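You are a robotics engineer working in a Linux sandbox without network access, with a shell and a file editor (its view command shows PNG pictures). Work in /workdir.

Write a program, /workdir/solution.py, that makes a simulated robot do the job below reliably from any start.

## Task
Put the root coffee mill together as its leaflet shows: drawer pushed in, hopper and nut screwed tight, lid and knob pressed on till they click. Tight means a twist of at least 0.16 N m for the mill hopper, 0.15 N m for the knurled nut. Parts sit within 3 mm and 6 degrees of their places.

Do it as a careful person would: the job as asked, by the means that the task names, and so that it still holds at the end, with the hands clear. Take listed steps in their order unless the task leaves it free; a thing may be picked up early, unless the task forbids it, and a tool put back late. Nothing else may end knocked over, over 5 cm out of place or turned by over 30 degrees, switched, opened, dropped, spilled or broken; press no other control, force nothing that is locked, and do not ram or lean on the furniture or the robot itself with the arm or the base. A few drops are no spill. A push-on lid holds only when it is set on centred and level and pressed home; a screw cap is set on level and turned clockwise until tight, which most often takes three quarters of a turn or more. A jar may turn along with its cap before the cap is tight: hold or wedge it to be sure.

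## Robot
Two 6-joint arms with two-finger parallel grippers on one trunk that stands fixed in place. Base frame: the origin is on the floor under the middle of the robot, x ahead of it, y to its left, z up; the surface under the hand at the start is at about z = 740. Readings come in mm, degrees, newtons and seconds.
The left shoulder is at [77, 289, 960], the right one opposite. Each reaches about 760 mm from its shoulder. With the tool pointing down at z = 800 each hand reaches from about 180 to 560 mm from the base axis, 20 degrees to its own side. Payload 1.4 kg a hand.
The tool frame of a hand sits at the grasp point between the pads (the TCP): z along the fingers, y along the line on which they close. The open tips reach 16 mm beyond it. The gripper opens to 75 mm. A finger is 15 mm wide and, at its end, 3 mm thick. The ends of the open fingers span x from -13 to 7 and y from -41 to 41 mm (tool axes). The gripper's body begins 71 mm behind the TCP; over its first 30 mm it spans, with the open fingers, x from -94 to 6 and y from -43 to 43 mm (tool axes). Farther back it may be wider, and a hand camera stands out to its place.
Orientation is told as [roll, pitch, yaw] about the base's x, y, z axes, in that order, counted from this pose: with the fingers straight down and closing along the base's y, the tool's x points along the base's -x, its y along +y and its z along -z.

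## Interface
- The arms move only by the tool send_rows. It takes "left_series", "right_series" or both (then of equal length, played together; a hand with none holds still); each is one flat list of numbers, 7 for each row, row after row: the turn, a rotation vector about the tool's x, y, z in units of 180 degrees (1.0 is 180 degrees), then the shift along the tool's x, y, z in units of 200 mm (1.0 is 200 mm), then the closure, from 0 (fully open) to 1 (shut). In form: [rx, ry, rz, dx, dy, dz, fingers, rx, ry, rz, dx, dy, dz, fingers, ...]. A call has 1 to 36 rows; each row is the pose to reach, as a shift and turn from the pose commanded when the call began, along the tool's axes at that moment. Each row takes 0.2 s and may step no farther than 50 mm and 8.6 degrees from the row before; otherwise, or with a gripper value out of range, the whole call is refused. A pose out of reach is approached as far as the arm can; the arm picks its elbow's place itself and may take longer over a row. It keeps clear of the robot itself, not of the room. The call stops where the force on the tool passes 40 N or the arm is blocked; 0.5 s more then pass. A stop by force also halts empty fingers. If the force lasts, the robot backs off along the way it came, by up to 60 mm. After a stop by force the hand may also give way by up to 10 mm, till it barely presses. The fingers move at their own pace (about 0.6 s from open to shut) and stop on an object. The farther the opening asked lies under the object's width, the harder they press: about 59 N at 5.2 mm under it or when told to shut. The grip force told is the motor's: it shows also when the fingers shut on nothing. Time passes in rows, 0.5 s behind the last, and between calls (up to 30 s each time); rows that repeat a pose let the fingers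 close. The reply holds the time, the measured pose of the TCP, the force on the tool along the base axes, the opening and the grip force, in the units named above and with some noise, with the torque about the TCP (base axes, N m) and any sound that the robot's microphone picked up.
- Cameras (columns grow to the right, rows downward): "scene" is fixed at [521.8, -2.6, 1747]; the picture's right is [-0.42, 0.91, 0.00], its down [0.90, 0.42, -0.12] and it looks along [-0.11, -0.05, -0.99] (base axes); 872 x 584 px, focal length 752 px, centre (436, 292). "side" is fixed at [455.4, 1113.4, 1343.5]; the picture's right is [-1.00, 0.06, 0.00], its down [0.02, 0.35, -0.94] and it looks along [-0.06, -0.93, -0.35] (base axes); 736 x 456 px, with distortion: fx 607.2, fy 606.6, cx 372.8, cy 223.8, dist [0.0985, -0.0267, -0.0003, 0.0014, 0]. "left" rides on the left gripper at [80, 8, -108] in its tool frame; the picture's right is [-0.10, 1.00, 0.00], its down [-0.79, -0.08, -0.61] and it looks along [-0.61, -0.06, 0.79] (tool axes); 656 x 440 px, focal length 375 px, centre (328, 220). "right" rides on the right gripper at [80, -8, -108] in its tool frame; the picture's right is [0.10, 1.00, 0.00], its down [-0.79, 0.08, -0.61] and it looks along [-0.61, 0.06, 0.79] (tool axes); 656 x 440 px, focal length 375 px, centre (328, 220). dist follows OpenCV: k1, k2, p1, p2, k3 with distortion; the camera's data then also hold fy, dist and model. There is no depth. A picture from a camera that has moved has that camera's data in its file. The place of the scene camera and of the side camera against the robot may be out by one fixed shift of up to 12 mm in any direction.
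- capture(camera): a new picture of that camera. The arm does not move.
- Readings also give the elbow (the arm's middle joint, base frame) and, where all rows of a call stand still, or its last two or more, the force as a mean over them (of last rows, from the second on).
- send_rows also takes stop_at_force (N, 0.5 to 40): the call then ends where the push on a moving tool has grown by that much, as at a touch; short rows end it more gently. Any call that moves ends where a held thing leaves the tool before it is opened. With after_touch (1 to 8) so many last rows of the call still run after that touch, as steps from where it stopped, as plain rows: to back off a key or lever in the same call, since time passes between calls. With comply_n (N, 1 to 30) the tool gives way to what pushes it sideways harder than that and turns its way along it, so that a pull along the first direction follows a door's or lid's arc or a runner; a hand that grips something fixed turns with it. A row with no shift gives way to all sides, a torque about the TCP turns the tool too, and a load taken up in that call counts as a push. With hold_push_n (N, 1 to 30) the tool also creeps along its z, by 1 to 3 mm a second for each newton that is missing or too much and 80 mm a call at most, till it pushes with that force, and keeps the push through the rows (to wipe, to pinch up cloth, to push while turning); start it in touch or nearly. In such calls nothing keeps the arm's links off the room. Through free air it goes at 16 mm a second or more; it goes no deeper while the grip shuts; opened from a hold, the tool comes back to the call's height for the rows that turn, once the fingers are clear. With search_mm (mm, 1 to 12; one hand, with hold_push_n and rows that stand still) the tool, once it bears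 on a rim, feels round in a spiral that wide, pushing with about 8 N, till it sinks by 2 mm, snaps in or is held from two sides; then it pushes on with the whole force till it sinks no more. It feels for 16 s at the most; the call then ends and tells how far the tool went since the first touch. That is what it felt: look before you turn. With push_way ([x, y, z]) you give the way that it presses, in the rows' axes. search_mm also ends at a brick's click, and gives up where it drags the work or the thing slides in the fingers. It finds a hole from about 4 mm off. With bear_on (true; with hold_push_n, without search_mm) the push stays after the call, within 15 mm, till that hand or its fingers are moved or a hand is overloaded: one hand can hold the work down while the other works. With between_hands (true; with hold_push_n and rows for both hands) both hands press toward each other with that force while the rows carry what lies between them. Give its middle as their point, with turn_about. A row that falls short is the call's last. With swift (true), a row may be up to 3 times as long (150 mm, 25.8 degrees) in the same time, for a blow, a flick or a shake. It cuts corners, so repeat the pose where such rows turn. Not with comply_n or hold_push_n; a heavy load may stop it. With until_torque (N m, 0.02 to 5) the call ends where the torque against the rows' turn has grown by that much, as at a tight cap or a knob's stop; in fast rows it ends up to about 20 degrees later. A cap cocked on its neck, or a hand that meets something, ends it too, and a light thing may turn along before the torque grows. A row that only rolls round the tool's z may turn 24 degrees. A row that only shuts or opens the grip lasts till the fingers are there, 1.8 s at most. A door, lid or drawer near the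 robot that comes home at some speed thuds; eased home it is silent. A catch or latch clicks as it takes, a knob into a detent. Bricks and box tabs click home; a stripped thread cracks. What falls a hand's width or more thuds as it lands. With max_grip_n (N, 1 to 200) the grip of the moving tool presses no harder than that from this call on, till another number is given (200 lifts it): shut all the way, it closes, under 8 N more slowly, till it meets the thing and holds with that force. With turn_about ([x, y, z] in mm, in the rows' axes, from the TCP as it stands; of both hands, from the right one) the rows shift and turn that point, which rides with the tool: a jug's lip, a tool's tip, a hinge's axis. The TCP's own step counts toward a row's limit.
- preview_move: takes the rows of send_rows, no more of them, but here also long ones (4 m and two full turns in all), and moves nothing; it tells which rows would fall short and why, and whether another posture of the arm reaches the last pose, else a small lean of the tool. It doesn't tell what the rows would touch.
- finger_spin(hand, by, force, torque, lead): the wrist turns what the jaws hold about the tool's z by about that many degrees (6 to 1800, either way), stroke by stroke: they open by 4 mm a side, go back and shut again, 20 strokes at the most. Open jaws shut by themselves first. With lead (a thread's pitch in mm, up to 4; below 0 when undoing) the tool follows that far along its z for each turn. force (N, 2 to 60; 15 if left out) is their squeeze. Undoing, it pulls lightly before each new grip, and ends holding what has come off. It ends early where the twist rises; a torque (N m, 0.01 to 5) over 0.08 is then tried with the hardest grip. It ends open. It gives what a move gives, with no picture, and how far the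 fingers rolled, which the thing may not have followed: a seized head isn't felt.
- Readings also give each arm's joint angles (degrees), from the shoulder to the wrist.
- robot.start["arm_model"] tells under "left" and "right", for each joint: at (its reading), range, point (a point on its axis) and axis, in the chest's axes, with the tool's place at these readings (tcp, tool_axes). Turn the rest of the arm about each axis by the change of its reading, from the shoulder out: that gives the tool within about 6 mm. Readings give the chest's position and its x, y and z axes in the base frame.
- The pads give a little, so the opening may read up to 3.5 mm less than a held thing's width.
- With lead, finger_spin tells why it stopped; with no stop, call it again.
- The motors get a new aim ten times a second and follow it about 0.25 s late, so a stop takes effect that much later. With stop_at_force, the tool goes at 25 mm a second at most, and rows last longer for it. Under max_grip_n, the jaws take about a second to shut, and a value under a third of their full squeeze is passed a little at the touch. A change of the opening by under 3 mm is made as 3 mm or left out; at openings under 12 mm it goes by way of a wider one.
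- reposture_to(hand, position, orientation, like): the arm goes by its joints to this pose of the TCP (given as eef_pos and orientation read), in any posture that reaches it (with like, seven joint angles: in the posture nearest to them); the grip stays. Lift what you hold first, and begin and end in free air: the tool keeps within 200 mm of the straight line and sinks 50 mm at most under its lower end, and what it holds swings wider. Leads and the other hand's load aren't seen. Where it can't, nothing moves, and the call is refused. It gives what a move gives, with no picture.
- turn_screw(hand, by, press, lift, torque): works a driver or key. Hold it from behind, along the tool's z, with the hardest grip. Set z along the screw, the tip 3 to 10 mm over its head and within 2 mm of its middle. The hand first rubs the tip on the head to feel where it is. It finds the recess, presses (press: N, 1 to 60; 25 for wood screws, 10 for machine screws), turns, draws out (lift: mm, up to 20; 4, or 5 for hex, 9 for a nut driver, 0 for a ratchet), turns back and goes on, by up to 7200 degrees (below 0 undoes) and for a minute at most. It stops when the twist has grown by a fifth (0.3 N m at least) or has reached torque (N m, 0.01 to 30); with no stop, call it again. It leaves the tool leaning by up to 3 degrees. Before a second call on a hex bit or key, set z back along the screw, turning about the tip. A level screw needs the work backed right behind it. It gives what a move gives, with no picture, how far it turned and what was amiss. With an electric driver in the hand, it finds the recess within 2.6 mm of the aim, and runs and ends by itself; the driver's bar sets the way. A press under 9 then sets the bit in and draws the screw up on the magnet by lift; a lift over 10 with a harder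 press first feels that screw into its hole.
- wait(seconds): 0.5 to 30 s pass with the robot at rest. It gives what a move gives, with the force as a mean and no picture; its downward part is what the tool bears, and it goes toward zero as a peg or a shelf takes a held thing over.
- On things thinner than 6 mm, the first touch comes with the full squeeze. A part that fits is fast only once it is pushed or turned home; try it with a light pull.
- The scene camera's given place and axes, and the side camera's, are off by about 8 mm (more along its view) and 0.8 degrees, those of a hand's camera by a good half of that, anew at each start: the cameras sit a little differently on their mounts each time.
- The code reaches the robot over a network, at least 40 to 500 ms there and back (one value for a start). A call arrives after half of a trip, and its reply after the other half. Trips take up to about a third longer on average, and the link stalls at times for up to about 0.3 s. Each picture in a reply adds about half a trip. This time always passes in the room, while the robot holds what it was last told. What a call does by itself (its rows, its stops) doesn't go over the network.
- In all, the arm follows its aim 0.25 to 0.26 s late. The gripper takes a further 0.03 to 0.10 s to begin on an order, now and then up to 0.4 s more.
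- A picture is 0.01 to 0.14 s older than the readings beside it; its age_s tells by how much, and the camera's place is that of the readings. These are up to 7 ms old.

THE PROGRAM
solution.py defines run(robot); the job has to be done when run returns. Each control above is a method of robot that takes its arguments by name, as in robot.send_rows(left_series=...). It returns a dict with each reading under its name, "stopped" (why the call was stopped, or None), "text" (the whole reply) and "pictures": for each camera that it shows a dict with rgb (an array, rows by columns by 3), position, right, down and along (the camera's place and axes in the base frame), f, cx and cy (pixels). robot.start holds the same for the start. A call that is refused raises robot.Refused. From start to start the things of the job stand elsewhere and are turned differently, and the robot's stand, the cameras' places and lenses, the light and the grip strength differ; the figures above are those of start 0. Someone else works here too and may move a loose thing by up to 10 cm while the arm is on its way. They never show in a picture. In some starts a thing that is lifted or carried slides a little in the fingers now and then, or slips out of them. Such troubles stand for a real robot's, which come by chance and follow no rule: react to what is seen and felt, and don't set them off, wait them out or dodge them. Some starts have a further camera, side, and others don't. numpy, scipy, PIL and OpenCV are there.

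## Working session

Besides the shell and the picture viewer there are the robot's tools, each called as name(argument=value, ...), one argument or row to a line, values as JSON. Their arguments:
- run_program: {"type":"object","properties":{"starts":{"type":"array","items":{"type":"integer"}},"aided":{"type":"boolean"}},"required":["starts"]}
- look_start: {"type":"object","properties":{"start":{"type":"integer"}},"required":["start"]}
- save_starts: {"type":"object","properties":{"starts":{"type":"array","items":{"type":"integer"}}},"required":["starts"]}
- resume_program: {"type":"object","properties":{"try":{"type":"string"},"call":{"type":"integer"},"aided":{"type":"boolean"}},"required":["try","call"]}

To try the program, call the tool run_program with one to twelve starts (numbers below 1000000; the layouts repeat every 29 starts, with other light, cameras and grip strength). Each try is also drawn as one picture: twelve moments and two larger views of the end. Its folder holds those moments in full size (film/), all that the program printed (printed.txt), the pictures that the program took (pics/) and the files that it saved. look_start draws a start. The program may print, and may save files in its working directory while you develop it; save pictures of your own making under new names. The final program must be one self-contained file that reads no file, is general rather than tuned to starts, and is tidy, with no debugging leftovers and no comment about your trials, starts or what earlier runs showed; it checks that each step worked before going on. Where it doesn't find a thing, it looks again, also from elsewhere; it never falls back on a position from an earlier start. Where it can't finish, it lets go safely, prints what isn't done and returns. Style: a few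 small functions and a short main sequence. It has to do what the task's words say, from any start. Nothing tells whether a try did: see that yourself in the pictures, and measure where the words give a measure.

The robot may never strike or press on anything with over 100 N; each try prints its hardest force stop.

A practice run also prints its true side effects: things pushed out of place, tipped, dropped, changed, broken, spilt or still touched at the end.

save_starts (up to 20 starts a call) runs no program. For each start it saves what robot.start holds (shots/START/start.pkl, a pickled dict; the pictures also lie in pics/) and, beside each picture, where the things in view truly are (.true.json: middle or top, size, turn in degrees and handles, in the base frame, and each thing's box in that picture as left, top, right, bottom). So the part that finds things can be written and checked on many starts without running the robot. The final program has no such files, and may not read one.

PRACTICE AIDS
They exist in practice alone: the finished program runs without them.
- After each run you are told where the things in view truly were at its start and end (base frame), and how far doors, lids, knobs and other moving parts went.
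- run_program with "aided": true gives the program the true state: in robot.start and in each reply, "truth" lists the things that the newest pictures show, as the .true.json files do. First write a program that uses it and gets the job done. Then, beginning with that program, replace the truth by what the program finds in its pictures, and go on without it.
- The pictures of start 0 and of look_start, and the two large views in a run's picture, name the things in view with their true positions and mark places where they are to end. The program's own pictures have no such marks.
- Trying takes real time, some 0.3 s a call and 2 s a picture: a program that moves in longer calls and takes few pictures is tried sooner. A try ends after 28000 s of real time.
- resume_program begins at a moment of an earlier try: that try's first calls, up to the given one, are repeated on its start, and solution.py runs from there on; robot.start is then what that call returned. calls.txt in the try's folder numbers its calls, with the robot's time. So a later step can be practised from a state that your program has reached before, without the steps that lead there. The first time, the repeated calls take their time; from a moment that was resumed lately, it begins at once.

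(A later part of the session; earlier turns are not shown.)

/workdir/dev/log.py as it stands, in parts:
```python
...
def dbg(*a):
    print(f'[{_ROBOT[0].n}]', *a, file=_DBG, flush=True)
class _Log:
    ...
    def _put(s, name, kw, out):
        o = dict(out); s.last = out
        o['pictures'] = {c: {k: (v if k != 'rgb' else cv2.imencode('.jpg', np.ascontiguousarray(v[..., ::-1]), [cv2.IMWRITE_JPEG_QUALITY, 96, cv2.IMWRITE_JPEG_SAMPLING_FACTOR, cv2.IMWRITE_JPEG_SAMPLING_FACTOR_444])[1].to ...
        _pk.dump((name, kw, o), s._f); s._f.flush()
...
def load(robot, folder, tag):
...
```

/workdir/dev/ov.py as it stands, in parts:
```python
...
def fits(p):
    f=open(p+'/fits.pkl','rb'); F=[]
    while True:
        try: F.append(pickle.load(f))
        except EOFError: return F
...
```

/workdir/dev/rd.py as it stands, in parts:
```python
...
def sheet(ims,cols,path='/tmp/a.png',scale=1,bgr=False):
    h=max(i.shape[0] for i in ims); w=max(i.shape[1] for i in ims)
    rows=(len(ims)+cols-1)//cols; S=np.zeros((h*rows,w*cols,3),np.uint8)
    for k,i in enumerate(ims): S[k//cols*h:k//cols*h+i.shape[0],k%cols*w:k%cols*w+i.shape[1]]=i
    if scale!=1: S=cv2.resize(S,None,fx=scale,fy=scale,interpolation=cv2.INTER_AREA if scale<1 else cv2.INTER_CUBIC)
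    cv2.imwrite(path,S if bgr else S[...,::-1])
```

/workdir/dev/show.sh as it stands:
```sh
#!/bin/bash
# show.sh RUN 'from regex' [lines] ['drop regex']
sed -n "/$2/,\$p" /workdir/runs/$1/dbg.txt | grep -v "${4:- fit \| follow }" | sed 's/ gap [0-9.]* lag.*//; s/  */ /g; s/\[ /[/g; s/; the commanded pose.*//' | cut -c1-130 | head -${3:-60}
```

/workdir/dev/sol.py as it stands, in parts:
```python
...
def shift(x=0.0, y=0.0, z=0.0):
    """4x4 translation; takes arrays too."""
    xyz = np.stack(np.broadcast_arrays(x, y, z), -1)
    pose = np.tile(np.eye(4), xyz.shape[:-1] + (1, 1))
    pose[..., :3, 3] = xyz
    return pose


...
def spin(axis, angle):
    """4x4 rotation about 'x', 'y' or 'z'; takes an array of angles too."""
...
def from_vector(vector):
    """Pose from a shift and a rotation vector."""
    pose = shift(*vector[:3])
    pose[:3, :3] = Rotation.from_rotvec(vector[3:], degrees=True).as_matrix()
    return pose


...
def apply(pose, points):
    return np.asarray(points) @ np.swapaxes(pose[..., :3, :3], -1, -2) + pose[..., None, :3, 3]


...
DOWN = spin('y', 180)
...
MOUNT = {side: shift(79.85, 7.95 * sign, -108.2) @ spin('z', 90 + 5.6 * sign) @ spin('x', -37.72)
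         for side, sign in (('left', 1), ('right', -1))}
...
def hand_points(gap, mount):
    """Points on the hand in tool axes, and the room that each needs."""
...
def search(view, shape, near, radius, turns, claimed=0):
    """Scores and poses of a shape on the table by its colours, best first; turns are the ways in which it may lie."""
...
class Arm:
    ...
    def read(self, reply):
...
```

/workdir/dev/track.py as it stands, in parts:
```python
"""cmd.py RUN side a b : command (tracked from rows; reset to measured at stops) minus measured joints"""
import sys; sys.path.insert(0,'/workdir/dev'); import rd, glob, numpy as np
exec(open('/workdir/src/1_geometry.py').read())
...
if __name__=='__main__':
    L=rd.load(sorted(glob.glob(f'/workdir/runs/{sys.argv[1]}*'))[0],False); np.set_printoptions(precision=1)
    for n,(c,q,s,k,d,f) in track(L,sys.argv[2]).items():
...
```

View /tmp/a.png

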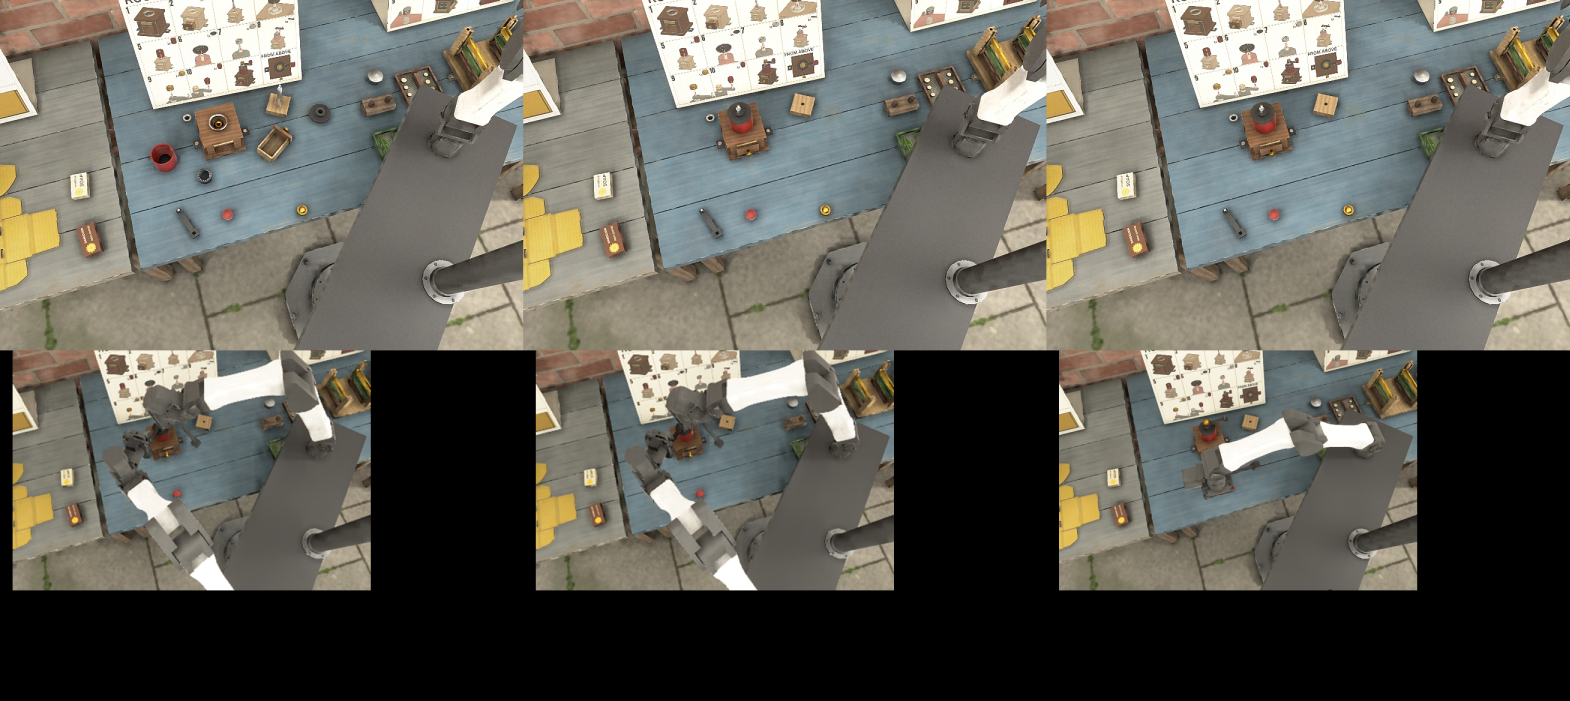

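```bash
cd /workdir; export OMP_NUM_THREADS=1; cat > dev/where.py <<'E'
"""where.py RUN x y z a b [max]: crops of hand pictures around a base point"""
import sys,pickle,glob,cv2,numpy as np; sys.path.insert(0,'/workdir/dev'); import rd, ov
p=sorted(glob.glob(f'/workdir/runs/{sys.argv[1]}*'))[0]; P=np.array([*map(float,sys.argv[2:5]),1]); a,b=map(int,sys.argv[5:7]); mx=int((sys.argv+[24])[7])
L=rd.load(p,False); V={f['n']:f['view'] for f in ov.fits(p)}; ims=[]
for n,v in V.items():
    if a<=n<=b and L[n][2]['pictures']:
        pc=list(L[n][2]['pictures'].values())[0]; l=np.linalg.inv(v)@P
        if l[2]<20: continue
        u=l[:2]/l[2]*pc['f']+(pc['cx'],pc['cy'])
        if 5<u[0]<650 and 5<u[1]<435: ims.append((n,pc,u,l[2]))
print([i[0] for i in ims]); ims=ims[::len(ims)//mx+1]; out=[]
for n,pc,u,d in ims:
    im=cv2.imdecode(np.frombuffer(pc['rgb'],np.uint8),1); z=200/(140*pc['f']/d)
    im=cv2.warpAffine(im,np.array([[z,0,100-z*u[0]],[0,z,100-z*u[1]]]),(200,200),flags=cv2.INTER_CUBIC); cv2.putText(im,str(n),(3,14),0,0.5,(255,255,255),1); out.append(im)
rd.sheet(out,6,bgr=True)
E
python3 dev/where.py 034_start7 444 81 755 482 892
```

```text
[503, 552, 557, 560, 562, 574, 577, 579, 583, 608, 611, 613, 616, 644, 646, 651, 656, 661, 666, 671, 676, 682, 687, 692, 698, 704, 709, 714, 719, 724, 729, 734, 739, 744, 749, 754, 760, 765, 770, 775, 780, 786, 791, 796, 802, 830, 837, 890, 892]
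```

View /tmp/a.png

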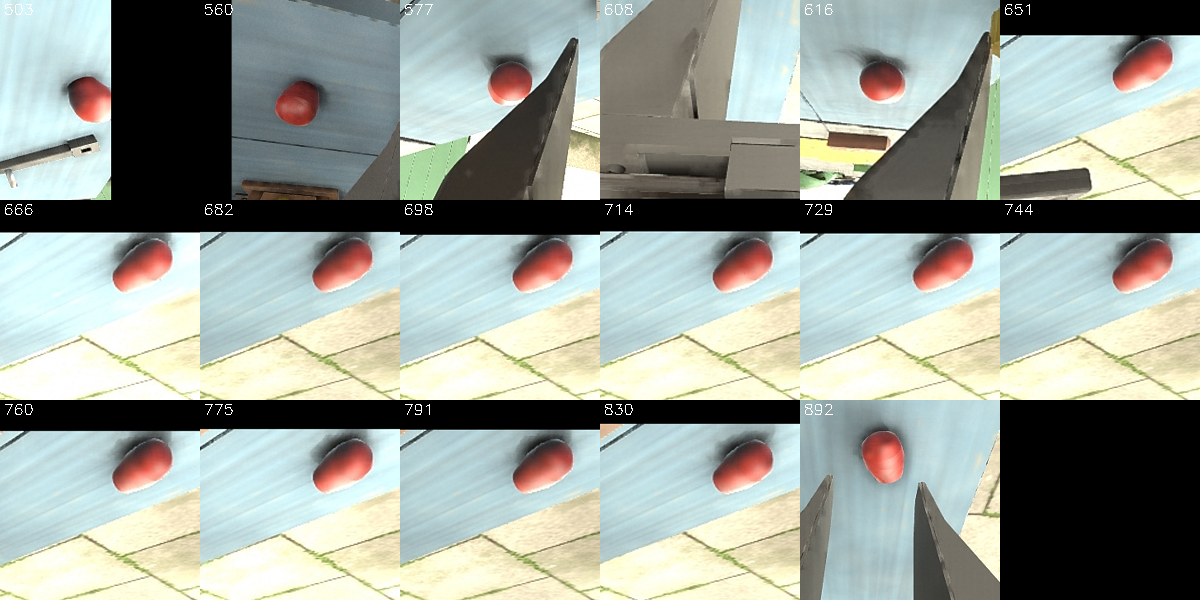

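```bash
cd /workdir; export OMP_NUM_THREADS=1; dev/show.sh 034_start7 '^.606' 60 ' fit '; python3 dev/where.py 034_start7 444 81 755 610 651
```

```text
[606] SEEN crank [0.1 0. 153.7] [0.3 8.3] yaw 76.0
[606] t=1527 STEP screw_nut nut
[606] CARRY nut right pitch 38 38 cost 2.7 tip 4 SEAT
[607] follow r 56 miss [-0.9 1.8 0.5] 
[608] t=1538 take
[610] follow r 66 miss [-0.9 -0.6 -0.9] 
[612] follow r 5 miss [0.9 1.1 0.8] 
[615] follow r 6 miss [-3.1 -0.8 -2.5] 
[617] follow r 81 miss [-0.8 -0.4 -1.7] 
[617] t=1562 lower nut
[618] AT [1.9 -0.1 182.5] [0.1 0.4] yaw -149.5
[619] AT [1.9 -0.2 182.5] [0.2 0.4] yaw -149.5
[620] AT [1.9 -0.2 182.5] [0.2 0.4] yaw -149.5
[621] follow r 2 miss [-1.7 0.6 1. ] 
[622] AT [1. 1.6 175.1] [-0.2 0.2] yaw -150.0
[623] follow r 0 miss [0.6 -0.2 -1. ] 
[624] AT [-0.1 -0.5 173.1] [-0.2 0.1] yaw -150.0
[625] follow r 3 miss [-0.5 -0.3 5. ] contact
[626] AT [0.3 0.1 167. ] [0.3 -0.4] yaw -150.0
[627] TWIST False T [3. -9. 10.] F [-4.6, -2.7, -2.7] lag [0.2 0.5 -0.8 0.7 -1.1 0.6] gap 23.2
[627] t=1585 leave nut
[630] follow r 8 miss [3.5 0.4 4.8] 
[631] follow r 40 miss [0.8 0.9 0.9] 
[632] SEEN crank [0.1 0.1 154. ] [1. 11.1] yaw 60.0
[634] follow r 93 miss [0.2 -0.4 0.3] 
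[637] follow l 108 miss [1. 0.2 3.4] 
[639] follow l 4 miss [0.9 -0.4 2. ] 
[640] t=1631 tighten right 45 90 11.0
[640] t=1631 reach nut
[643] follow r 86 miss [0.4 0. 6.1] 
[644] SEEN nut [0.2 0.3 166.9] [0.6 -0.1] yaw 165.9
[645] follow r 9 miss [-0.7 0.6 -0.5] 
[646] SEEN nut [0.3 0.4 166.9] [0.6 -0.1] yaw 165.9
[648] TWIST False T [-1. -14. 5.] F [-7.7, -5.7, 0.3] lag [0.1 0.5 -0.9 0.9 -0.4 0.5] gap 23.9 guard [-0. 0. 0. 0.4 0. 0.2]
[650] follow r 86 miss [0.2 1.4 -1.8] 
[651] SEEN nut [0.3 0.5 166.8] [0.5 -0. ] yaw 165.9
[653] TWIST False T [-1. -17. 10.] F [-7.8, -5.0, -0.8] lag [0.2 0.5 -1. 1.1 -0.6 0.3] gap 23.9 guard [-0. 0. 0.1 0.4 0. 0.3]
[655] follow r 86 miss [-0.4 0.3 -1.1] 
[656] SEEN nut [0.3 0.5 166.7] [0.3 -0.1] yaw 165.9
[658] TWIST False T [3. -12. 9.] F [-8.4, -5.2, -0.2] lag [0.3 0.8 -1.3 0.9 -1.3 0.7] gap 23.9 guard [-0.1 0. 0.1 0.5 0. 0.3]
[660] follow r 86 miss [0.4 0.3 -0.9] 
[661] SEEN nut [0.3 0.4 166.6] [0.2 -0.1] yaw 165.9
[663] TWIST False T [-5. -11. 7.] F [-8.0, -5.5, -0.1] lag [0.2 0.6 -1. 0.6 -0.9 0. ] gap 23.9 guard [-0. 0. 0.1 0.6 0. 0.2]
[665] follow r 86 miss [-0.4 -1.5 -1.8] 
[666] SEEN nut [0.2 0.2 166.3] [-0. -0.1] yaw 165.9
[668] TWIST False T [1. -2. 14.] F [-7.0, -5.6, 1.0] lag [0.2 0.8 -1.3 1. -1.5 1.1] gap 23.8 guard [-0.1 0. 0.1 0.7 0. 0.3]
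[670] follow r 86 miss [0.7 0.9 1. ] 
[671] SEEN nut [0.2 0.3 166. ] [0.1 -0.2] yaw 165.9
[673] TWIST False T [1. -3. 15.] F [-8.7, -5.6, -0.7] lag [0.3 1. -1.5 0.8 -1.4 0.9] gap 23.6 guard [-0.1 0.1 0.1 0.7 0. 0.3]
[675] follow r 86 miss [-0.8 0.2 2.2] 
[676] SEEN nut [0.3 0.2 165.8] [0.2 -0.5] yaw 165.9
[677] follow r 0 miss [0.6 0.3 -1.1] 
[679] TWIST False T [-3. -6. 6.] F [-4.9, -3.6, 1.1] lag [0.1 0.7 -1.1 1. -1. 0.7] gap 23.4 guard [-0.1 0.1 0.2 0.6 0. 0.2]
[681] follow r 86 miss [-0.7 -0.8 -1.3] 
[682] SEEN nut [0.3 0.2 165.6] [0. -0.6] yaw 165.9
[684] TWIST False T [-3. -7. 12.] F [-6.0, -5.0, 0.5] lag [0.2 0.9 -1.5 1.4 -1.2 0.9] gap 23.2 guard [-0.1 0.1 0.2 0.6 0. 0.3]
[686] follow r 86 miss [-0.3 -0.6 -1.4] 
[687] SEEN nut [0.4 0.2 165.2] [-0.1 -0.6] yaw 165.9
[689] TWIST False T [-3. -5. 14.] F [-7.7, -5.4, -0.2] lag [0.1 0.6 -0.8 0.2 -1.1 0.7] gap 23.3 guard [-0.1 0.2 0.1 0.6 -0. 0.3]
[691] follow r 86 miss [1.1 0.2 2.9] 
[611, 613, 616, 644, 646, 651]
```

View /tmp/a.png

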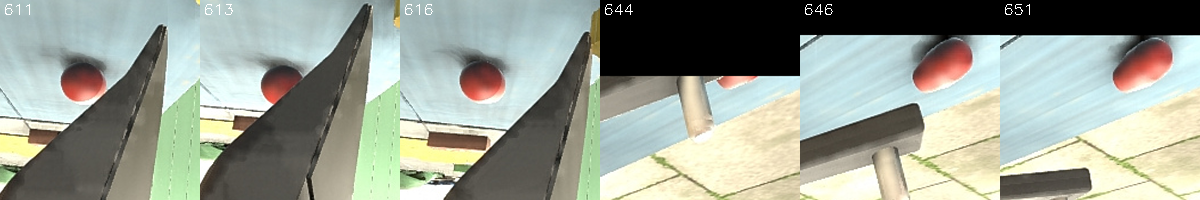

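```bash
cd /workdir/dev; export OMP_NUM_THREADS=1; cat > /tmp/near.py <<'E'
import sys; sys.path.insert(0,'/workdir/dev'); import rd, numpy as np
from sol import *
L=rd.load('/workdir/runs/034_start7',False)
def pose(o,s):
    r,p,y=o[s+'_orientation']; return shift(*o[s+'_eef_pos'])@spin('z',y)@spin('y',p)@spin('x',r)@DOWN
last=None
for n in range(560,646):
    name,kw,o=L[n]
    if name=='send_rows':
        for s in ('left','right'):
            if s+'_series' in kw:
                R=np.array(kw[s+'_series']).reshape(-1,7); P=pose(last,s)@np.array([from_vector(np.r_[r[3:6]*200,r[:3]*180]) for r in R])
                pts=apply(P,hand_points(40,MOUNT[s])[0]); d=norm(pts-(444,81,760),axis=2)
                print(n,s,len(R),'min',d.min().round(),np.unravel_index(d.argmin(),d.shape),o.get('heard'),o[s+'_elbow'])
    if 'left_eef_pos' in o: last=o
E
python3 /tmp/near.py | tail -22; tail -40 ../runs/034_start7/calls.txt | head -3
```

```text
916 2418.8 s capture
917 2424.8 s send_rows
918 2425.0 s captureTraceback (most recent call last):
  File "/tmp/near.py", line 12, in <module>
    R=np.array(kw[s+'_series']).reshape(-1,7); P=pose(last,s)@np.array([from_vector(np.r_[r[3:6]*200,r[:3]*180]) for r in R])
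                                                 ~~~~^^^^^^^^
  File "/tmp/near.py", line 5, in pose
    r,p,y=o[s+'_orientation']; return shift(*o[s+'_eef_pos'])@spin('z',y)@spin('y',p)@spin('x',r)@DOWN
          ~^^^^^^^^^^^^^^^^^^
TypeError: 'NoneType' object is not subscriptable
```

```bash
cd /workdir/dev; export OMP_NUM_THREADS=1; sed -i 's/^last=None/last=next(l[2] for l in L[559::-1] if "left_eef_pos" in l[2])/' /tmp/near.py; python3 /tmp/near.py | tail -22
```

```text
612 right 16 min 161.0 (np.int64(3), np.int64(157)) None [152.1, -207.9, 1200.1]
614 right 2 min 166.0 (np.int64(0), np.int64(157)) None [152.1, -207.9, 1200.1]
615 right 17 min 161.0 (np.int64(0), np.int64(157)) None [135.0, -226.1, 1210.0]
617 right 29 min 183.0 (np.int64(0), np.int64(19)) None [250.9, -245.0, 1153.9]
621 right 15 min 245.0 (np.int64(2), np.int64(7)) None [250.0, -245.0, 1155.0]
623 right 14 min 245.0 (np.int64(1), np.int64(7)) None [251.0, -245.1, 1154.1]
625 right 18 min 238.0 (np.int64(5), np.int64(7)) None [249.1, -246.0, 1156.0]
627 right 11 min 242.0 (np.int64(3), np.int64(7)) None [237.0, -226.8, 1161.0]
628 right 3 min 256.0 (np.int64(2), np.int64(7)) None [237.0, -226.8, 1161.0]
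629 right 2 min 257.0 (np.int64(0), np.int64(7)) None [237.0, -226.8, 1161.0]
630 right 18 min 248.0 (np.int64(1), np.int64(7)) None [237.8, -227.0, 1160.0]
631 right 18 min 250.0 (np.int64(5), np.int64(7)) None [164.0, -264.8, 1207.9]
633 right 36 min 268.0 (np.int64(0), np.int64(7)) None [54.9, -281.2, 1221.0]
634 right 3 min 710.0 (np.int64(0), np.int64(277)) None [52.9, -275.1, 1220.1]
635 left 2 min 601.0 (np.int64(0), np.int64(1)) None [54.0, 277.2, 1219.8]
636 left 36 min 155.0 (np.int64(35), np.int64(273)) None [255.9, 219.9, 1141.0]
637 left 14 min 132.0 (np.int64(1), np.int64(273)) None [268.0, 215.0, 1126.8]
639 left 18 min 109.0 (np.int64(5), np.int64(273)) None [277.0, 213.1, 1115.0]
641 right 2 min 712.0 (np.int64(0), np.int64(277)) None [52.9, -275.1, 1220.1]
642 right 36 min 271.0 (np.int64(28), np.int64(7)) None [287.1, -256.8, 1118.9]
643 right 5 min 268.0 (np.int64(0), np.int64(7)) None [287.1, -256.1, 1118.2]
645 right 17 min 247.0 (np.int64(4), np.int64(7)) None [283.2, -255.9, 1123.0]
```

```bash
cd /workdir/runs; for d in */; do d=${d%/}; [ -f $d/dbg.txt ] && echo $d $(stat -c %y $d/solution.py | cut -c6-19) $(stat -c %y $d/dbg.txt | cut -c12-19) $(grep END $d/dbg.txt | cut -c1-50); done | tail -40; nproc; ps aux --sort=-%cpu | head -5 | cut -c1-150
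```

```text
023_start12 12-29 00:05:56 00:07:17
023_start2 12-29 00:06:27 00:07:47
023_start29 12-29 00:05:28 00:06:53
023_start3 12-29 00:06:27 00:07:46
023_start32 12-29 00:06:25 00:07:42
023_start4 12-29 00:05:26 00:06:49
023_start5 12-29 00:05:56 00:07:18
023_start58 12-29 00:06:24 00:07:42
023_start6 12-29 00:05:27 00:06:54
023_start7 12-29 00:05:55 00:07:19
024_start29 12-29 00:09:23 00:09:38
024_start3 12-29 00:09:22 00:09:37
025_start1 12-29 00:26:26 00:30:49 [88] t=283 END cpu 34 wall 262
025_start29 12-29 00:26:26 00:30:50 [80] t=302 END cpu 46 wall 263
025_start3 12-29 00:26:27 00:31:14 [83] t=317 END cpu 62 wall 286
025_start4 12-29 00:26:26 00:40:46 [263] t=741 END cpu 95 wall 859
026_start0 12-29 02:12:18 02:50:14 [717] t=1936 END cpu 206 wall 2275
026_start1 12-29 02:12:20 03:02:01 [984] t=2783 END cpu 316 wall 2980
026_start2 12-29 02:12:29 02:21:15 [191] t=714 END cpu 120 wall 525
026_start4 12-29 02:12:21 02:50:44 [766] t=2029 END cpu 219 wall 2302
026_start6 12-29 02:12:20 02:48:40 [685] t=1979 END cpu 192 wall 2179
027_start0 12-29 03:37:00 03:38:30 [38] t=130 END cpu 14 wall 89
027_start12 12-29 03:37:00 03:38:23 [34] t=112 END cpu 15 wall 82
027_start2 12-29 03:36:59 03:38:27 [34] t=128 END cpu 17 wall 87
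027_start3 12-29 03:36:59 03:38:28 [37] t=134 END cpu 16 wall 88
028_start0 12-29 03:39:09 03:46:45 [206] t=661 END cpu 65 wall 456
028_start12 12-29 03:39:08 03:47:05 [228] t=751 END cpu 66 wall 476
028_start2 12-29 03:39:08 03:47:15 [209] t=774 END cpu 63 wall 487
028_start3 12-29 03:39:08 03:47:27 [225] t=738 END cpu 70 wall 498
029_start1 12-29 03:55:32 04:00:45 [175] t=757 END cpu 1 wall 312
029_start2 12-29 03:55:32 04:01:00 [175] t=811 END cpu 1 wall 327
030_start1 12-29 04:01:54 04:05:36 [129] t=531 END cpu 1 wall 221
030_start2 12-29 04:01:53 04:05:45 [129] t=571 END cpu 1 wall 230
030_start4 12-29 04:01:54 04:05:32 [129] t=524 END cpu 1 wall 217
031_start2 12-29 04:31:38 04:35:32 [102] t=364 END cpu 33 wall 233
031_start7 12-29 04:31:39 04:33:58 [66] t=207 END cpu 22 wall 139
032_start2 12-29 04:56:28 05:15:27 [376] t=1356 END cpu 219 wall 1138
032_start7 12-29 04:56:29 05:29:47 [744] t=2152 END cpu 314 wall 1997
034_start2 12-29 05:51:23 06:49:45 [1056] t=3462 END cpu 344 wall 3501
034_start7 12-29 05:51:24 06:41:40 [955] t=2565 END cpu 273 wall 3015
2
USER       PID %CPU %MEM    VSZ   RSS TTY      STAT START   TIME COMMAND
root         1  0.3  0.3  65572 13516 ?        S<Ll 01:09   1:05 /process_api --firecracker-init --addr 0.0.0.0:2024 --max-ws-buffer-size 32768 --bloc
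root      1793  0.2  0.0      0     0 ?        I    03:14   0:34 [kdamond.0]
root      4167  0.0  0.0      0     0 ?        I    06:41   0:00 [kworker/1:0-events]
```

```bash
cd /workdir; for r in 034_start2 034_start7; do grep "STEP\|tighten" runs/$r/dbg.txt | tr '\n' ' ' | sed 's/STEP//g'; echo; done; grep -h "fit knob" runs/034_start2/dbg.txt | head -24; dev/show.sh 034_start7 'tighten right 45 90' 400 | grep -v "SEEN" | sed 's/F .*//' | awk 'NR>14' | head -70 | tr '\n' ' '
```

```text
[17] t=66  slide_in drawer [116] t=388  set_on spindle [151] t=524  set_on burr [184] t=623  screw_hopper hopper [219] t=724 tighten left 45 120 6.3 [343] t=1031  press_on lid [387] t=1171  set_on spacer [418] t=1267  set_crank crank [466] t=1428  screw_nut nut [504] t=1549 tighten right 45 75 10.7 [763] t=2351  press_knob knob [1054] t=3451  let_go hands 
[17] t=60  slide_in drawer [56] t=173  set_on spindle [86] t=274  set_on burr [115] t=345  screw_hopper hopper [164] t=478 tighten right 38 105 6.3 [379] t=860  press_on lid [426] t=996  set_on spacer [546] t=1344  set_crank crank [606] t=1527  screw_nut nut [640] t=1631 tighten right 45 90 11.0 [863] t=2265  press_knob knob [939] t=2503  let_go hands 
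[793]   fit knob s=0.63 n=54 d=[-0.5  0.3 -0.   0.   0.  -0. ]
[793]   fit knob s=0.64 n=54 d=[ 0.1  0.1 -0.2  0.   0.  -0. ]
[796]   fit knob s=0.56 n=57 d=[-0.2 -0.3 -0.   0.   0.   0. ]
[798]   fit knob s=0.54 n=58 d=[-0.1 -0.   0.1  0.   0.  -0. ]
[803]   fit knob s=0.80 n=45 d=[ 0.8 -0.5  0.3 -0.1 -0.1 -0. ]
[805]   fit knob s=0.63 n=45 d=[ 0.  -0.6  0.4 -0.2  0.1 -0. ]
[806]   fit knob s=0.64 n=45 d=[ 0.  -0.7  0.4 -0.2  0.2 -0. ]
[808]   fit knob s=0.58 n=44 d=[ 0.1 -0.6  0.4 -0.2  0.1 -0. ]
[809]   fit knob s=0.68 n=44 d=[-0.9 -1.5  1.4 -0.4  0.5 -0. ]
[811]   fit knob s=0.74 n=44 d=[-0.1  0.1  0.1  0.1 -0.  -0. ]
[813]   fit knob s=0.72 n=44 d=[-0.1  0.1  0.   0.1 -0.  -0. ]
[815]   fit knob s=0.70 n=44 d=[-0.2  0.   0.2  0.1  0.1 -0. ]
[817]   fit knob s=0.76 n=44 d=[-0.2  0.   0.   0.   0.  -0. ]
[819]   fit knob s=0.74 n=44 d=[-0.2 -0.   0.   0.   0.1 -0. ]
[830]   fit knob s=0.27 n=63 d=[-1.1  1.5  1.7 -0.1 -0.1  0. ]
[832]   fit knob s=0.17 n=55 d=[-1.4 -3.9 -6.7  0.2  0.2 -0. ]
[834]   fit knob s=0.18 n=43 d=[ 2.3  1.8  5.3 -0.1 -0.  -0. ]
[711] TWIST False T [-13. 2. 17.]  [716] TWIST False T [4. -4. 7.]  [721] TWIST False T [1. -3. 15.]  [726] TWIST False T [5. -10. 12.]  [731] TWIST False T [0. -12. 6.]  [736] TWIST False T [7. -11. 13.]  [741] TWIST False T [-2. -11. 2.]  [746] TWIST False T [1. -5. 11.]  [751] TWIST False T [4. -3. 14.]  [757] TWIST False T [-7. -2. 16.]  [762] TWIST False T [1. -10. 8.]  [767] TWIST False T [0. -12. 6.]  [772] TWIST False T [2. -9. 15.]  [777] TWIST False T [-2. -8. 9.]  [783] TWIST False T [4. -12. 13.]  [788] TWIST False T [-1. -9. 7.]  [793] TWIST False T [-3. -2. 5.]  [798] EVENT {'stopped': 'stopped in row 17 (right hand): the torque grew by the amount asked [798] TWIST True T [6. 11. -9.]  [806] PULL 0.14 yaw -107.2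 [807] PULL 0.11 yaw -110.2 [808] PULL 0.16 yaw -113.0 [809] PULL 0.17 yaw -116.0 [810] PULL 0.19 yaw -118.8 [811] PULL 0.18 yaw -121.5 [812] PULL 0.18 yaw -124.4 [813] PULL 0.2 yaw -127.3 [814] PULL 0.2 yaw -130.1 [815] PULL 0.23 yaw -132.6 [816] PULL 0.24 yaw -135.6 [817] PULL 0.22 yaw -138.6 [818] PULL 0.21 yaw -141.2 [819] PULL 0.27 yaw -144.1 [820] PULL 0.26 yaw -146.8 [821] PULL 0.21 yaw -149.7 [822] PULL 0.26 yaw -152.2 [823] PULL 0.28 yaw -154.9 [824] PULL 0.27 yaw -157.7 [825] PULL 0.24 yaw -160.6 [826] PULL 0.29 yaw -163.4 [833] EVENT {'stopped': 'stopped in row 4 (right hand): the torque grew by the amount asked [833] TWIST True T [0. -6. -10.]  [839] PULL 0.16 yaw -106.7 [840] PULL 0.18 yaw -109.9 [841] PULL 0.24 yaw -112.3 [842] PULL 0.31 yaw -115.1 [843] PULL 0.32 yaw -117.8 [844] PULL 0.33 yaw -120.3 [845] PULL 0.33 yaw -123.2 [846] PULL 0.33 yaw -126.0 [847] PULL 0.34 yaw -129.0 [848] PULL 0.32 yaw -131.7 [849] PULL 0.37 yaw -134.5 [850] PULL 0.37 yaw -137.4 [851] PULL 0.38 yaw -140.1 [852] PULL 0.38 yaw -142.6 [853] PULL 0.35 yaw -145.7 [854] PULL 0.43 yaw -148.4 [856] t=2237 leave nut [857] t=2242 check nut [863] t=2265 STEP press_knob knob [863] turn_crank 0 [866] t=2276 reach nut [873] TWIST False T [6. -4. -4.]  [874] t=2304 leave nut [877] t=2314 reach nut [884] TWIST False T [4. -8. -5.]  [885] t=2336 leave nut [888] CARRY knob right pitch 30 30 cost 1.6 tip 11 SEAT [890] INSPECT knob False 
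```

```bash
cd /workdir; dev/show.sh 034_start2 'STEP press_knob' 62; cat dev/fake.py | head -80; free -m
```

```text
[763] t=2351 STEP press_knob knob
[763] turn_crank -30
[766] SEEN crank [0.3 -0.2 153.3] [-0.2 0.9] yaw -75.0
[766] t=2364 reach nut
[769] SEEN nut [0.1 -0.1 160.7] [0. -0.2] yaw 135.9
[771] SEEN nut [0.1 -0.2 160.7] [-0.1 -0.3] yaw 135.9
[773] TWIST False T [3. -12. -2.] F [-6.1, 8.2, -0.3] lag [-0.1 1.2 -2.2 1.7 0.6 -0.2] gap 24.0
[774] t=2393 leave nut
[777] SEEN crank [0.3 -0.1 152.4] [-0.6 0. ] yaw 43.9
[777] t=2403 reach nut
[780] SEEN nut [0.3 0. 161. ] [0.3 -0.3] yaw 135.9
[782] SEEN nut [0.4 0.2 160.9] [0.3 -0.2] yaw 135.9
[784] TWIST False T [-5. -5. -8.] F [-3.0, 1.0, 0.0] lag [-0.4 0.2 -0.3 0.3 1.1 -0.6] gap 23.8
[785] t=2426 leave nut
[788] SEEN crank [0.3 -0.1 152.3] [-0.1 0.1] yaw 59.3
[788] CARRY knob right pitch 23 23 cost 1.3 tip 11 SEAT
[793] t=2460 take
[804] t=2494 lower knob
[805] AT [35.1 53.6 194.8] [-0.2 -0.1] yaw 165.2
[806] AT [35.2 53.6 194.8] [-0.2 -0.1] yaw 165.2
[808] (wide) 0.58 0.63 [-0.9 -1.5 1.5 -0.4 0.4 -0. ]
[808] AT [32.9 56.1 191.7] [0.3 -0.4] yaw 164.8
[809] SLID 0.61 0.68 [-0.9 -1.5 1.4 -0.4 0.5 -0. ]
[809] AT [33.9 57. 192.8] [-0. -0.] yaw 164.8
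[811] AT [35.1 57.5 182.4] [-0.4 0.3] yaw 164.8
[813] AT [35.9 57.6 180.8] [-0.5 0.6] yaw 164.9
[815] (wide) 0.70 0.74 [-0.5 -0.2 0.6 0.7 -0.3 -0. ]
[815] AT [34.4 56.9 183.6] [-0.1 0.2] yaw 165.1
[817] AT [34.6 57.9 173.4] [-0.4 -0. ] yaw 164.9
[819] AT [33. 57.7 163.6] [-0.4 -0.2] yaw 165.0
[821] PRESS [35.5 58.9 162. ] [-0.8 0.3] yaw 165.2 F [-0.7, -0.7, 2.1]
[822] PRESS [35.9 59.1 160.6] [-0.9 0.5] yaw 165.2 F [2.3, 0.5, 5.7]
[823] EVENT {'heard': 'snap'}
[823] PRESS [36.1 58.9 159.4] [-0.9 0.6] yaw 165.1 F [1.6, 0.0, 6.7]
[824] PRESS [34.9 59. 161.6] [-0.8 0.2] yaw 165.1 F [0.2, -0.1, -0.1]
[824] t=2555 leave knob
[829] SEEN crank [0.3 -0.1 152.4] [1.5 -7.7] yaw 25.0
[829] t=2567 check knob
[830] SEEN knob None
[832] SEEN knob None
[834] SEEN knob None
[834] TROUBLE the knob is not home
[834] t=2585 recover
[836] t=2592 survey
[839] DOUBTFUL {'knob'}
[843] EXAM knob False [549.3 -78.9 754.8] -> [549.3 -78.9 754.8] tilt 60
[848] EXAM knob False [480.6 0.5 754.6] -> [480.6 0.5 754.6] tilt 0
[853] EXAM knob False [548.8 -78.5 754.8] -> [548.8 -78.5 754.8] tilt 60
[874] TROUBLE the knob was not found
[874] t=2744 recover
[876] t=2752 survey
[879] DOUBTFUL {'knob'}
[883] EXAM knob False [547. -76.6 754.8] -> [547. -76.6 754.8] tilt 60
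[904] TROUBLE the knob was not found
[904] t=2863 recover
[906] t=2871 survey
[909] DOUBTFUL {'knob'}
[913] EXAM knob False [539. -71. 752.5] -> [539. -71. 752.5] tilt 90
[934] TROUBLE the knob was not found
[934] t=2981 recover
[936] t=2988 survey
[939] DOUBTFUL {'knob'}
"""fake.py start [part:roll:dip ...]: the program against a kinematic stand-in with stubbed vision; catches crashes"""
import sys,os,pickle,types; sys.path.insert(0,'/workdir/dev'); os.makedirs('/tmp/fake',exist_ok=True); os.chdir('/tmp/fake')
G={'__name__':'fake'}; exec(compile(open('/workdir/dev/sol.py').read(),'/workdir/dev/sol.py','exec'),G); globals().update({k:v for k,v in G.items() if k[:2]!='__'})
s=int(sys.argv[1]); SLIP={a.split(':')[0]:list(map(float,a.split(':')[1:])) for a in sys.argv[2:]}
st=pickle.load(open(f'/workdir/shots/{s}/start.pkl','rb')); mill,leaf,T,vp=pickle.load(open(f'/workdir/shots/{s}/bench.pkl','rb')); H=[]; rnd=np.random.default_rng(s+len(str(SLIP)))
callers=lambda:[f.f_code.co_name for f in iter((lambda F=[sys._getframe()]:(F.append(F[-1].f_back),F[-1])[1]),None)]
class R:
    class Refused(Exception): pass
    def __init__(s): s.start=st; s.state=dict(st); s.state.pop('arm_model'); s.pose={d:forward(d,Arm(s,d).q) for d in SHOULDER}; s.t=0
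    def capture(s,camera): return dict(s.state,pictures={camera:st['pictures'][camera]},heard=None,stopped=None)
    def send_rows(s,**k):
        d='left' if 'left_series' in k else 'right'; rows=np.reshape(k[d+'_series'],(-1,7)); r=rows[-1]; C=callers(); h=H[0] if H else None; s.t+=0.2*len(rows)+0.8
        s.pose[d]=s.pose[d]@from_vector(np.r_[r[3:6]*200,r[:3]*180]); q=inverse(d,s.pose[d]); g=1 if d=='right' else -1
        o=s.state; o[d+'_joint angles']=np.insert((q-(0,0,0,0,90*g,0))*(g,1,1,1,-g,g),2,0); o[d+'_eef_pos']=s.pose[d][:3,3]; o.update(stopped=None,text='',heard=None,t=s.t,pictures={}); o[d+'_ft_torque']=[0,0,0.5*('pull_tight' in C)]
        if 'grip' in C:
            f=sys._getframe()
            while f.f_code.co_name!='grip': f=f.f_back
            o[d+'_finger_gap']=f.f_locals['hold'].width-1
        elif 'set_gap' in C: o[d+'_finger_gap']=75*(1-r[6])
        if 'press' in C: o['heard']='snap'
        if 'twist' in C and 'tighten' in C: o['stopped']='torque'
        if h and h.held in SLIP and 'carry_to' in C:
            n=h.held; roll,dip=SLIP.pop(n); o.update(stopped='left the tool'); o[d+'_finger_gap']=0
            TRUE[n]=resting(SHAPES[n],h.origin[:2,3]+(60*(n=='spindle'),0)+rnd.normal(0,12,2),spin('z',rnd.uniform(0,360))@spin('x',roll)@spin('y',dip))
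        return dict(o)
TRUE={}
G['fit']=lambda view,shape,guess,doubt,others=():Fit(guess,np.eye(6)*100,0.6,200)
G['confirmed']=lambda view,shape,pose,others:-abs(wrap(yaw_of(pose)-yaw_of(H[0].bench.fitted['crank'])))-tilt_of(pose)
G['likeness']=lambda view,shape,pose,slack:(0.5,pose)
G['search']=lambda view,shape,near,radius,turns,claimed=0:[(0.6,resting(shape,near,turns[0]) if shape is not MILL_FROM_ABOVE else mill)]
G['find_leaflet']=lambda *a:leaf
def survey(b,view,names):
    view.pose=vp
    for n in names: b.put(n,b.loose.get(n,T[n]))
Bench.survey=survey
def after(owner,name,fn):
    old=owner[name] if isinstance(owner,dict) else getattr(owner,name)
    def new(*a,**k): r=old(*a,**k); fn(r,*a,**k); return r
    new.__name__=name; owner.__setitem__(name,new) if isinstance(owner,dict) else setattr(owner,name,new)
after(Hands,'__init__',lambda r,h,robot:H.append(h))
after(Hands,'overview',lambda v,h:setattr(v,'pose',vp))
def ex(r,h,n,g):
    p=TRUE.pop(n,g); t=tilt_of(p)
    if 0<t<50 and n!='spindle': p=upright(*centre(n,p)[:2],yaw=yaw_of(p))
    elif n in KEYED: p=resting(SHAPES[n],centre(n,p),max(stances(n),key=lambda o:np.trace((inv(o)@p)[:3,:3])))
    elif t>1: p=resting(SHAPES[n],centre(n,p),spin('z',bearing(p[:3,2]))@spin('y',180 if t>150 else 95 if n=='spindle' else 90))
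    h.bench.put(n,p)
after(Hands,'examine',ex)
def lv(r,h,n):
    b=h.bench
    if n!='drawer': b.fitted[n]=upright(*b.home(n)[:3,3],yaw_of(b.fitted[n]))
after(G,'leave',lv)
def tw(r,h,a):
    if 'turn_crank' in callers(): h.bench.fitted['crank']=h.bench.about_axis(a)@h.bench.fitted['crank']
after(G,'twist',tw)
exec(open('/workdir/dev/log.py').read(),G); G['run'](R())
               total        used        free      shared  buff/cache   available
Mem:            3984         326        3509          13         377        3658
Swap:              0           0           0
```

```bash
cd /workdir/dev; export OMP_NUM_THREADS=1; cat > /tmp/mem.py <<'E'
import sys,resource,runpy,time
sys.argv=['fake.py',sys.argv[1]]
import tracemalloc
runpy.run_path('/workdir/dev/fake.py',run_name='__main__')
print('peak MB',resource.getrusage(0).ru_maxrss/1024,'cpu',time.process_time())
E
(python3 /tmp/mem.py 2 | tail -2) ; (python3 /tmp/mem.py 7 | tail -2)
```

```text
The mill is put together.
peak MB 449.921875 cpu 34.131319702
The mill is put together.
peak MB 217.30859375 cpu 36.51182248
```

```bash
cd /workdir; export OMP_NUM_THREADS=1; dev/show.sh 034_start7 'STEP set_on spacer' 22 'zzz' ; dev/show.sh 034_start7 '^.482' 32 ' fit '; python3 dev/ov.py 034_start7 431 433 487 489 -k2 -n; python3 - <<'E'
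import glob,re,collections,numpy as np
S=collections.defaultdict(list)
for f in sorted(glob.glob('/workdir/runs/0[23][0-9]*/dbg.txt')):
    if int(f.split('/')[3][:3])<26: continue
    L=open(f).read().splitlines()
    for i,l in enumerate(L):
        if l.endswith(' take'):
            m=re.search(r'fit (\w+) s=([\d.]+) n=(\d+)',L[i-1])
            if m: S[m[1]].append(float(m[2]))
for k,v in S.items(): print(k,sorted(v))
E
```

```text
[426] t=996 STEP set_on spacer
[426] CARRY spacer right pitch 53 53 cost 30.9 tip 2 ('aside', array([459.7, 1.3]), 0)
[427] follow r 23 miss [-2.2 -0.8 -1.7] 
[428] fit mill s=0.57 n=756 d=[-1. -0.1 -0.3 -0.1 -0.2 0.4]
[428] fit spacer s=0.61 n=145 d=[0.8 0.2 -0. -0. 0. 0. ]
[428] fit spacer s=0.62 n=145 d=[0.3 0.2 -0.3 -0. 0. 0. ]
[428] t=1004 take
[430] follow r 29 miss [6.9 -3.3 17.3] 
[431] fit mill s=0.65 n=223 d=[1.1 3.5 -0.5 0.1 -0.3 0.2]
[431] fit spacer s=0.70 n=138 d=[0.4 -1.4 -0.3 -0. 0.1 -0. ]
[432] follow r 4 miss [6.8 -7.2 8.5] 
[433] fit mill s=0.56 n=167 d=[-0.3 -0.6 0.5 0.1 0.1 0.1]
[433] fit spacer s=0.52 n=131 d=[0. 0.2 -0.5 0.1 0.1 -0. ]
[434] follow r 1 miss [6.9 -7. 8.1] 
[435] follow r 1 miss [6.9 -6.9 8.2] 
[435] TROUBLE the right hand is held up
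[435] t=1025 recover
[437] follow r 3 miss [-3.3 -4. -28.5] 
[437] t=1031 survey
[438] EVENT {'reach': "rm can: row 8 (row 8: the arm can't take that pose from this posture; short by 11.0 mm and 0.0 degrees)\nri
[438] TROUBLE the right arm did not arrive: out of reach
[438] t=1034 recover
[482] DOUBTFUL set()
[482] CARRY spacer right pitch 53 53 cost 26.8 tip 2 ('aside', array([459.7, -142.7]), 0)
[484] follow r 79 miss [1.2 -1.5 6.6] 
[485] t=1184 take
[487] follow r 29 miss [4.2 -2.9 7.3] 
[489] follow r 4 miss [-0.8 -2.1 0.2] 
[491] follow r 1 miss [2.2 -1.6 -1.8] 
[492] follow r 3 miss [0.4 -1.3 -1.4] 
[494] follow r 2 miss [-4.6 2.7 -10.9] 
[495] follow r 1 miss [-3.5 -1.2 -13.5] 
[496] follow r 1 miss [0.9 -1.7 1.1] 
[496] t=1218 put_down
[497] follow r 102 miss [-2.5 4.4 8.6] 
[498] follow r 7 miss [3.8 0.9 2. ] contact
[501] follow r 6 miss [0.6 -0.3 -0.8] 
[501] CARRY spacer right pitch 30 30 cost 2.3 tip 2 SEAT
[502] follow r 86 miss [-0.4 0.4 -1. ] 
[503] t=1242 take
[505] follow r 38 miss [-0.3 -0.1 -0.4] 
[507] follow r 3 miss [-0.3 0.5 0.8] 
[510] follow r 4 miss [-0.4 0.5 -1.5] 
[512] follow r 65 miss [1.2 0.3 4. ] 
[512] t=1265 lower spacer
[513] AT [2.3 -1.6 186.1] [0.4 -0. ] yaw -165.3
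[514] AT [2.3 -1.6 186.2] [0.5 -0. ] yaw -165.3
[515] follow r 0 miss [-0.1 1.4 -3. ] 
[516] AT [1.8 -0.5 178. ] [-0.3 0.3] yaw -164.9
[517] AT [1.8 -0.6 178. ] [-0.4 0.2] yaw -164.9
[518] AT [1.8 -0.6 178. ] [-0.3 0.2] yaw -164.9
[519] follow r 2 miss [-1.6 -0.4 -3.3] 
[520] AT [1.2 1.4 171.3] [-0.5 0.5] yaw -164.9
[521] follow r 0 miss [-0.7 0.3 -0.4] 
lid [0.56, 0.58, 0.58, 0.6, 0.6, 0.61, 0.61, 0.62, 0.63, 0.63, 0.64, 0.64, 0.65, 0.65, 0.66, 0.66, 0.67, 0.67, 0.68, 0.68, 0.69, 0.7]
drawer [0.57, 0.57, 0.61, 0.61, 0.62, 0.62, 0.62, 0.62, 0.63, 0.63, 0.63, 0.63, 0.63, 0.63, 0.64, 0.64, 0.64, 0.64, 0.64, 0.64, 0.64, 0.65, 0.65, 0.66, 0.67, 0.68]
other [0.58, 0.6, 0.6, 0.6, 0.61, 0.61, 0.62, 0.62, 0.65, 0.67, 0.7]
burr [0.45, 0.47, 0.47, 0.49, 0.51, 0.51, 0.52, 0.54, 0.56, 0.57, 0.58, 0.63, 0.66]
hopper [0.52, 0.59, 0.6, 0.6, 0.6, 0.62, 0.64, 0.64, 0.69, 0.69, 0.73, 0.78]
spacer [0.54, 0.54, 0.57, 0.58, 0.58, 0.6, 0.6, 0.6, 0.61, 0.62, 0.64, 0.65, 0.65, 0.68, 0.74]
crank [0.44, 0.48, 0.51, 0.51, 0.51, 0.51, 0.52, 0.53, 0.53, 0.53, 0.55, 0.55, 0.56, 0.56, 0.57]
nut [0.54, 0.54, 0.56, 0.57, 0.6, 0.6, 0.6, 0.62, 0.63, 0.65, 0.67]
knob [0.4, 0.47, 0.5, 0.53, 0.53, 0.54, 0.59, 0.6, 0.6, 0.64, 0.65, 0.72, 0.75, 0.79]Traceback (most recent call last):
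  File "/workdir/dev/ov.py", line 18, in <module>
    im=cv2.imdecode(np.frombuffer(list(L[n][2]['pictures'].values())[0]['rgb'],np.uint8),1); h,w=im.shape[:2]
                                  ~~~~~~~~~~~~~~~~~~~~~~~~~~~~~~~~~~^^^
IndexError: list index out of range
```

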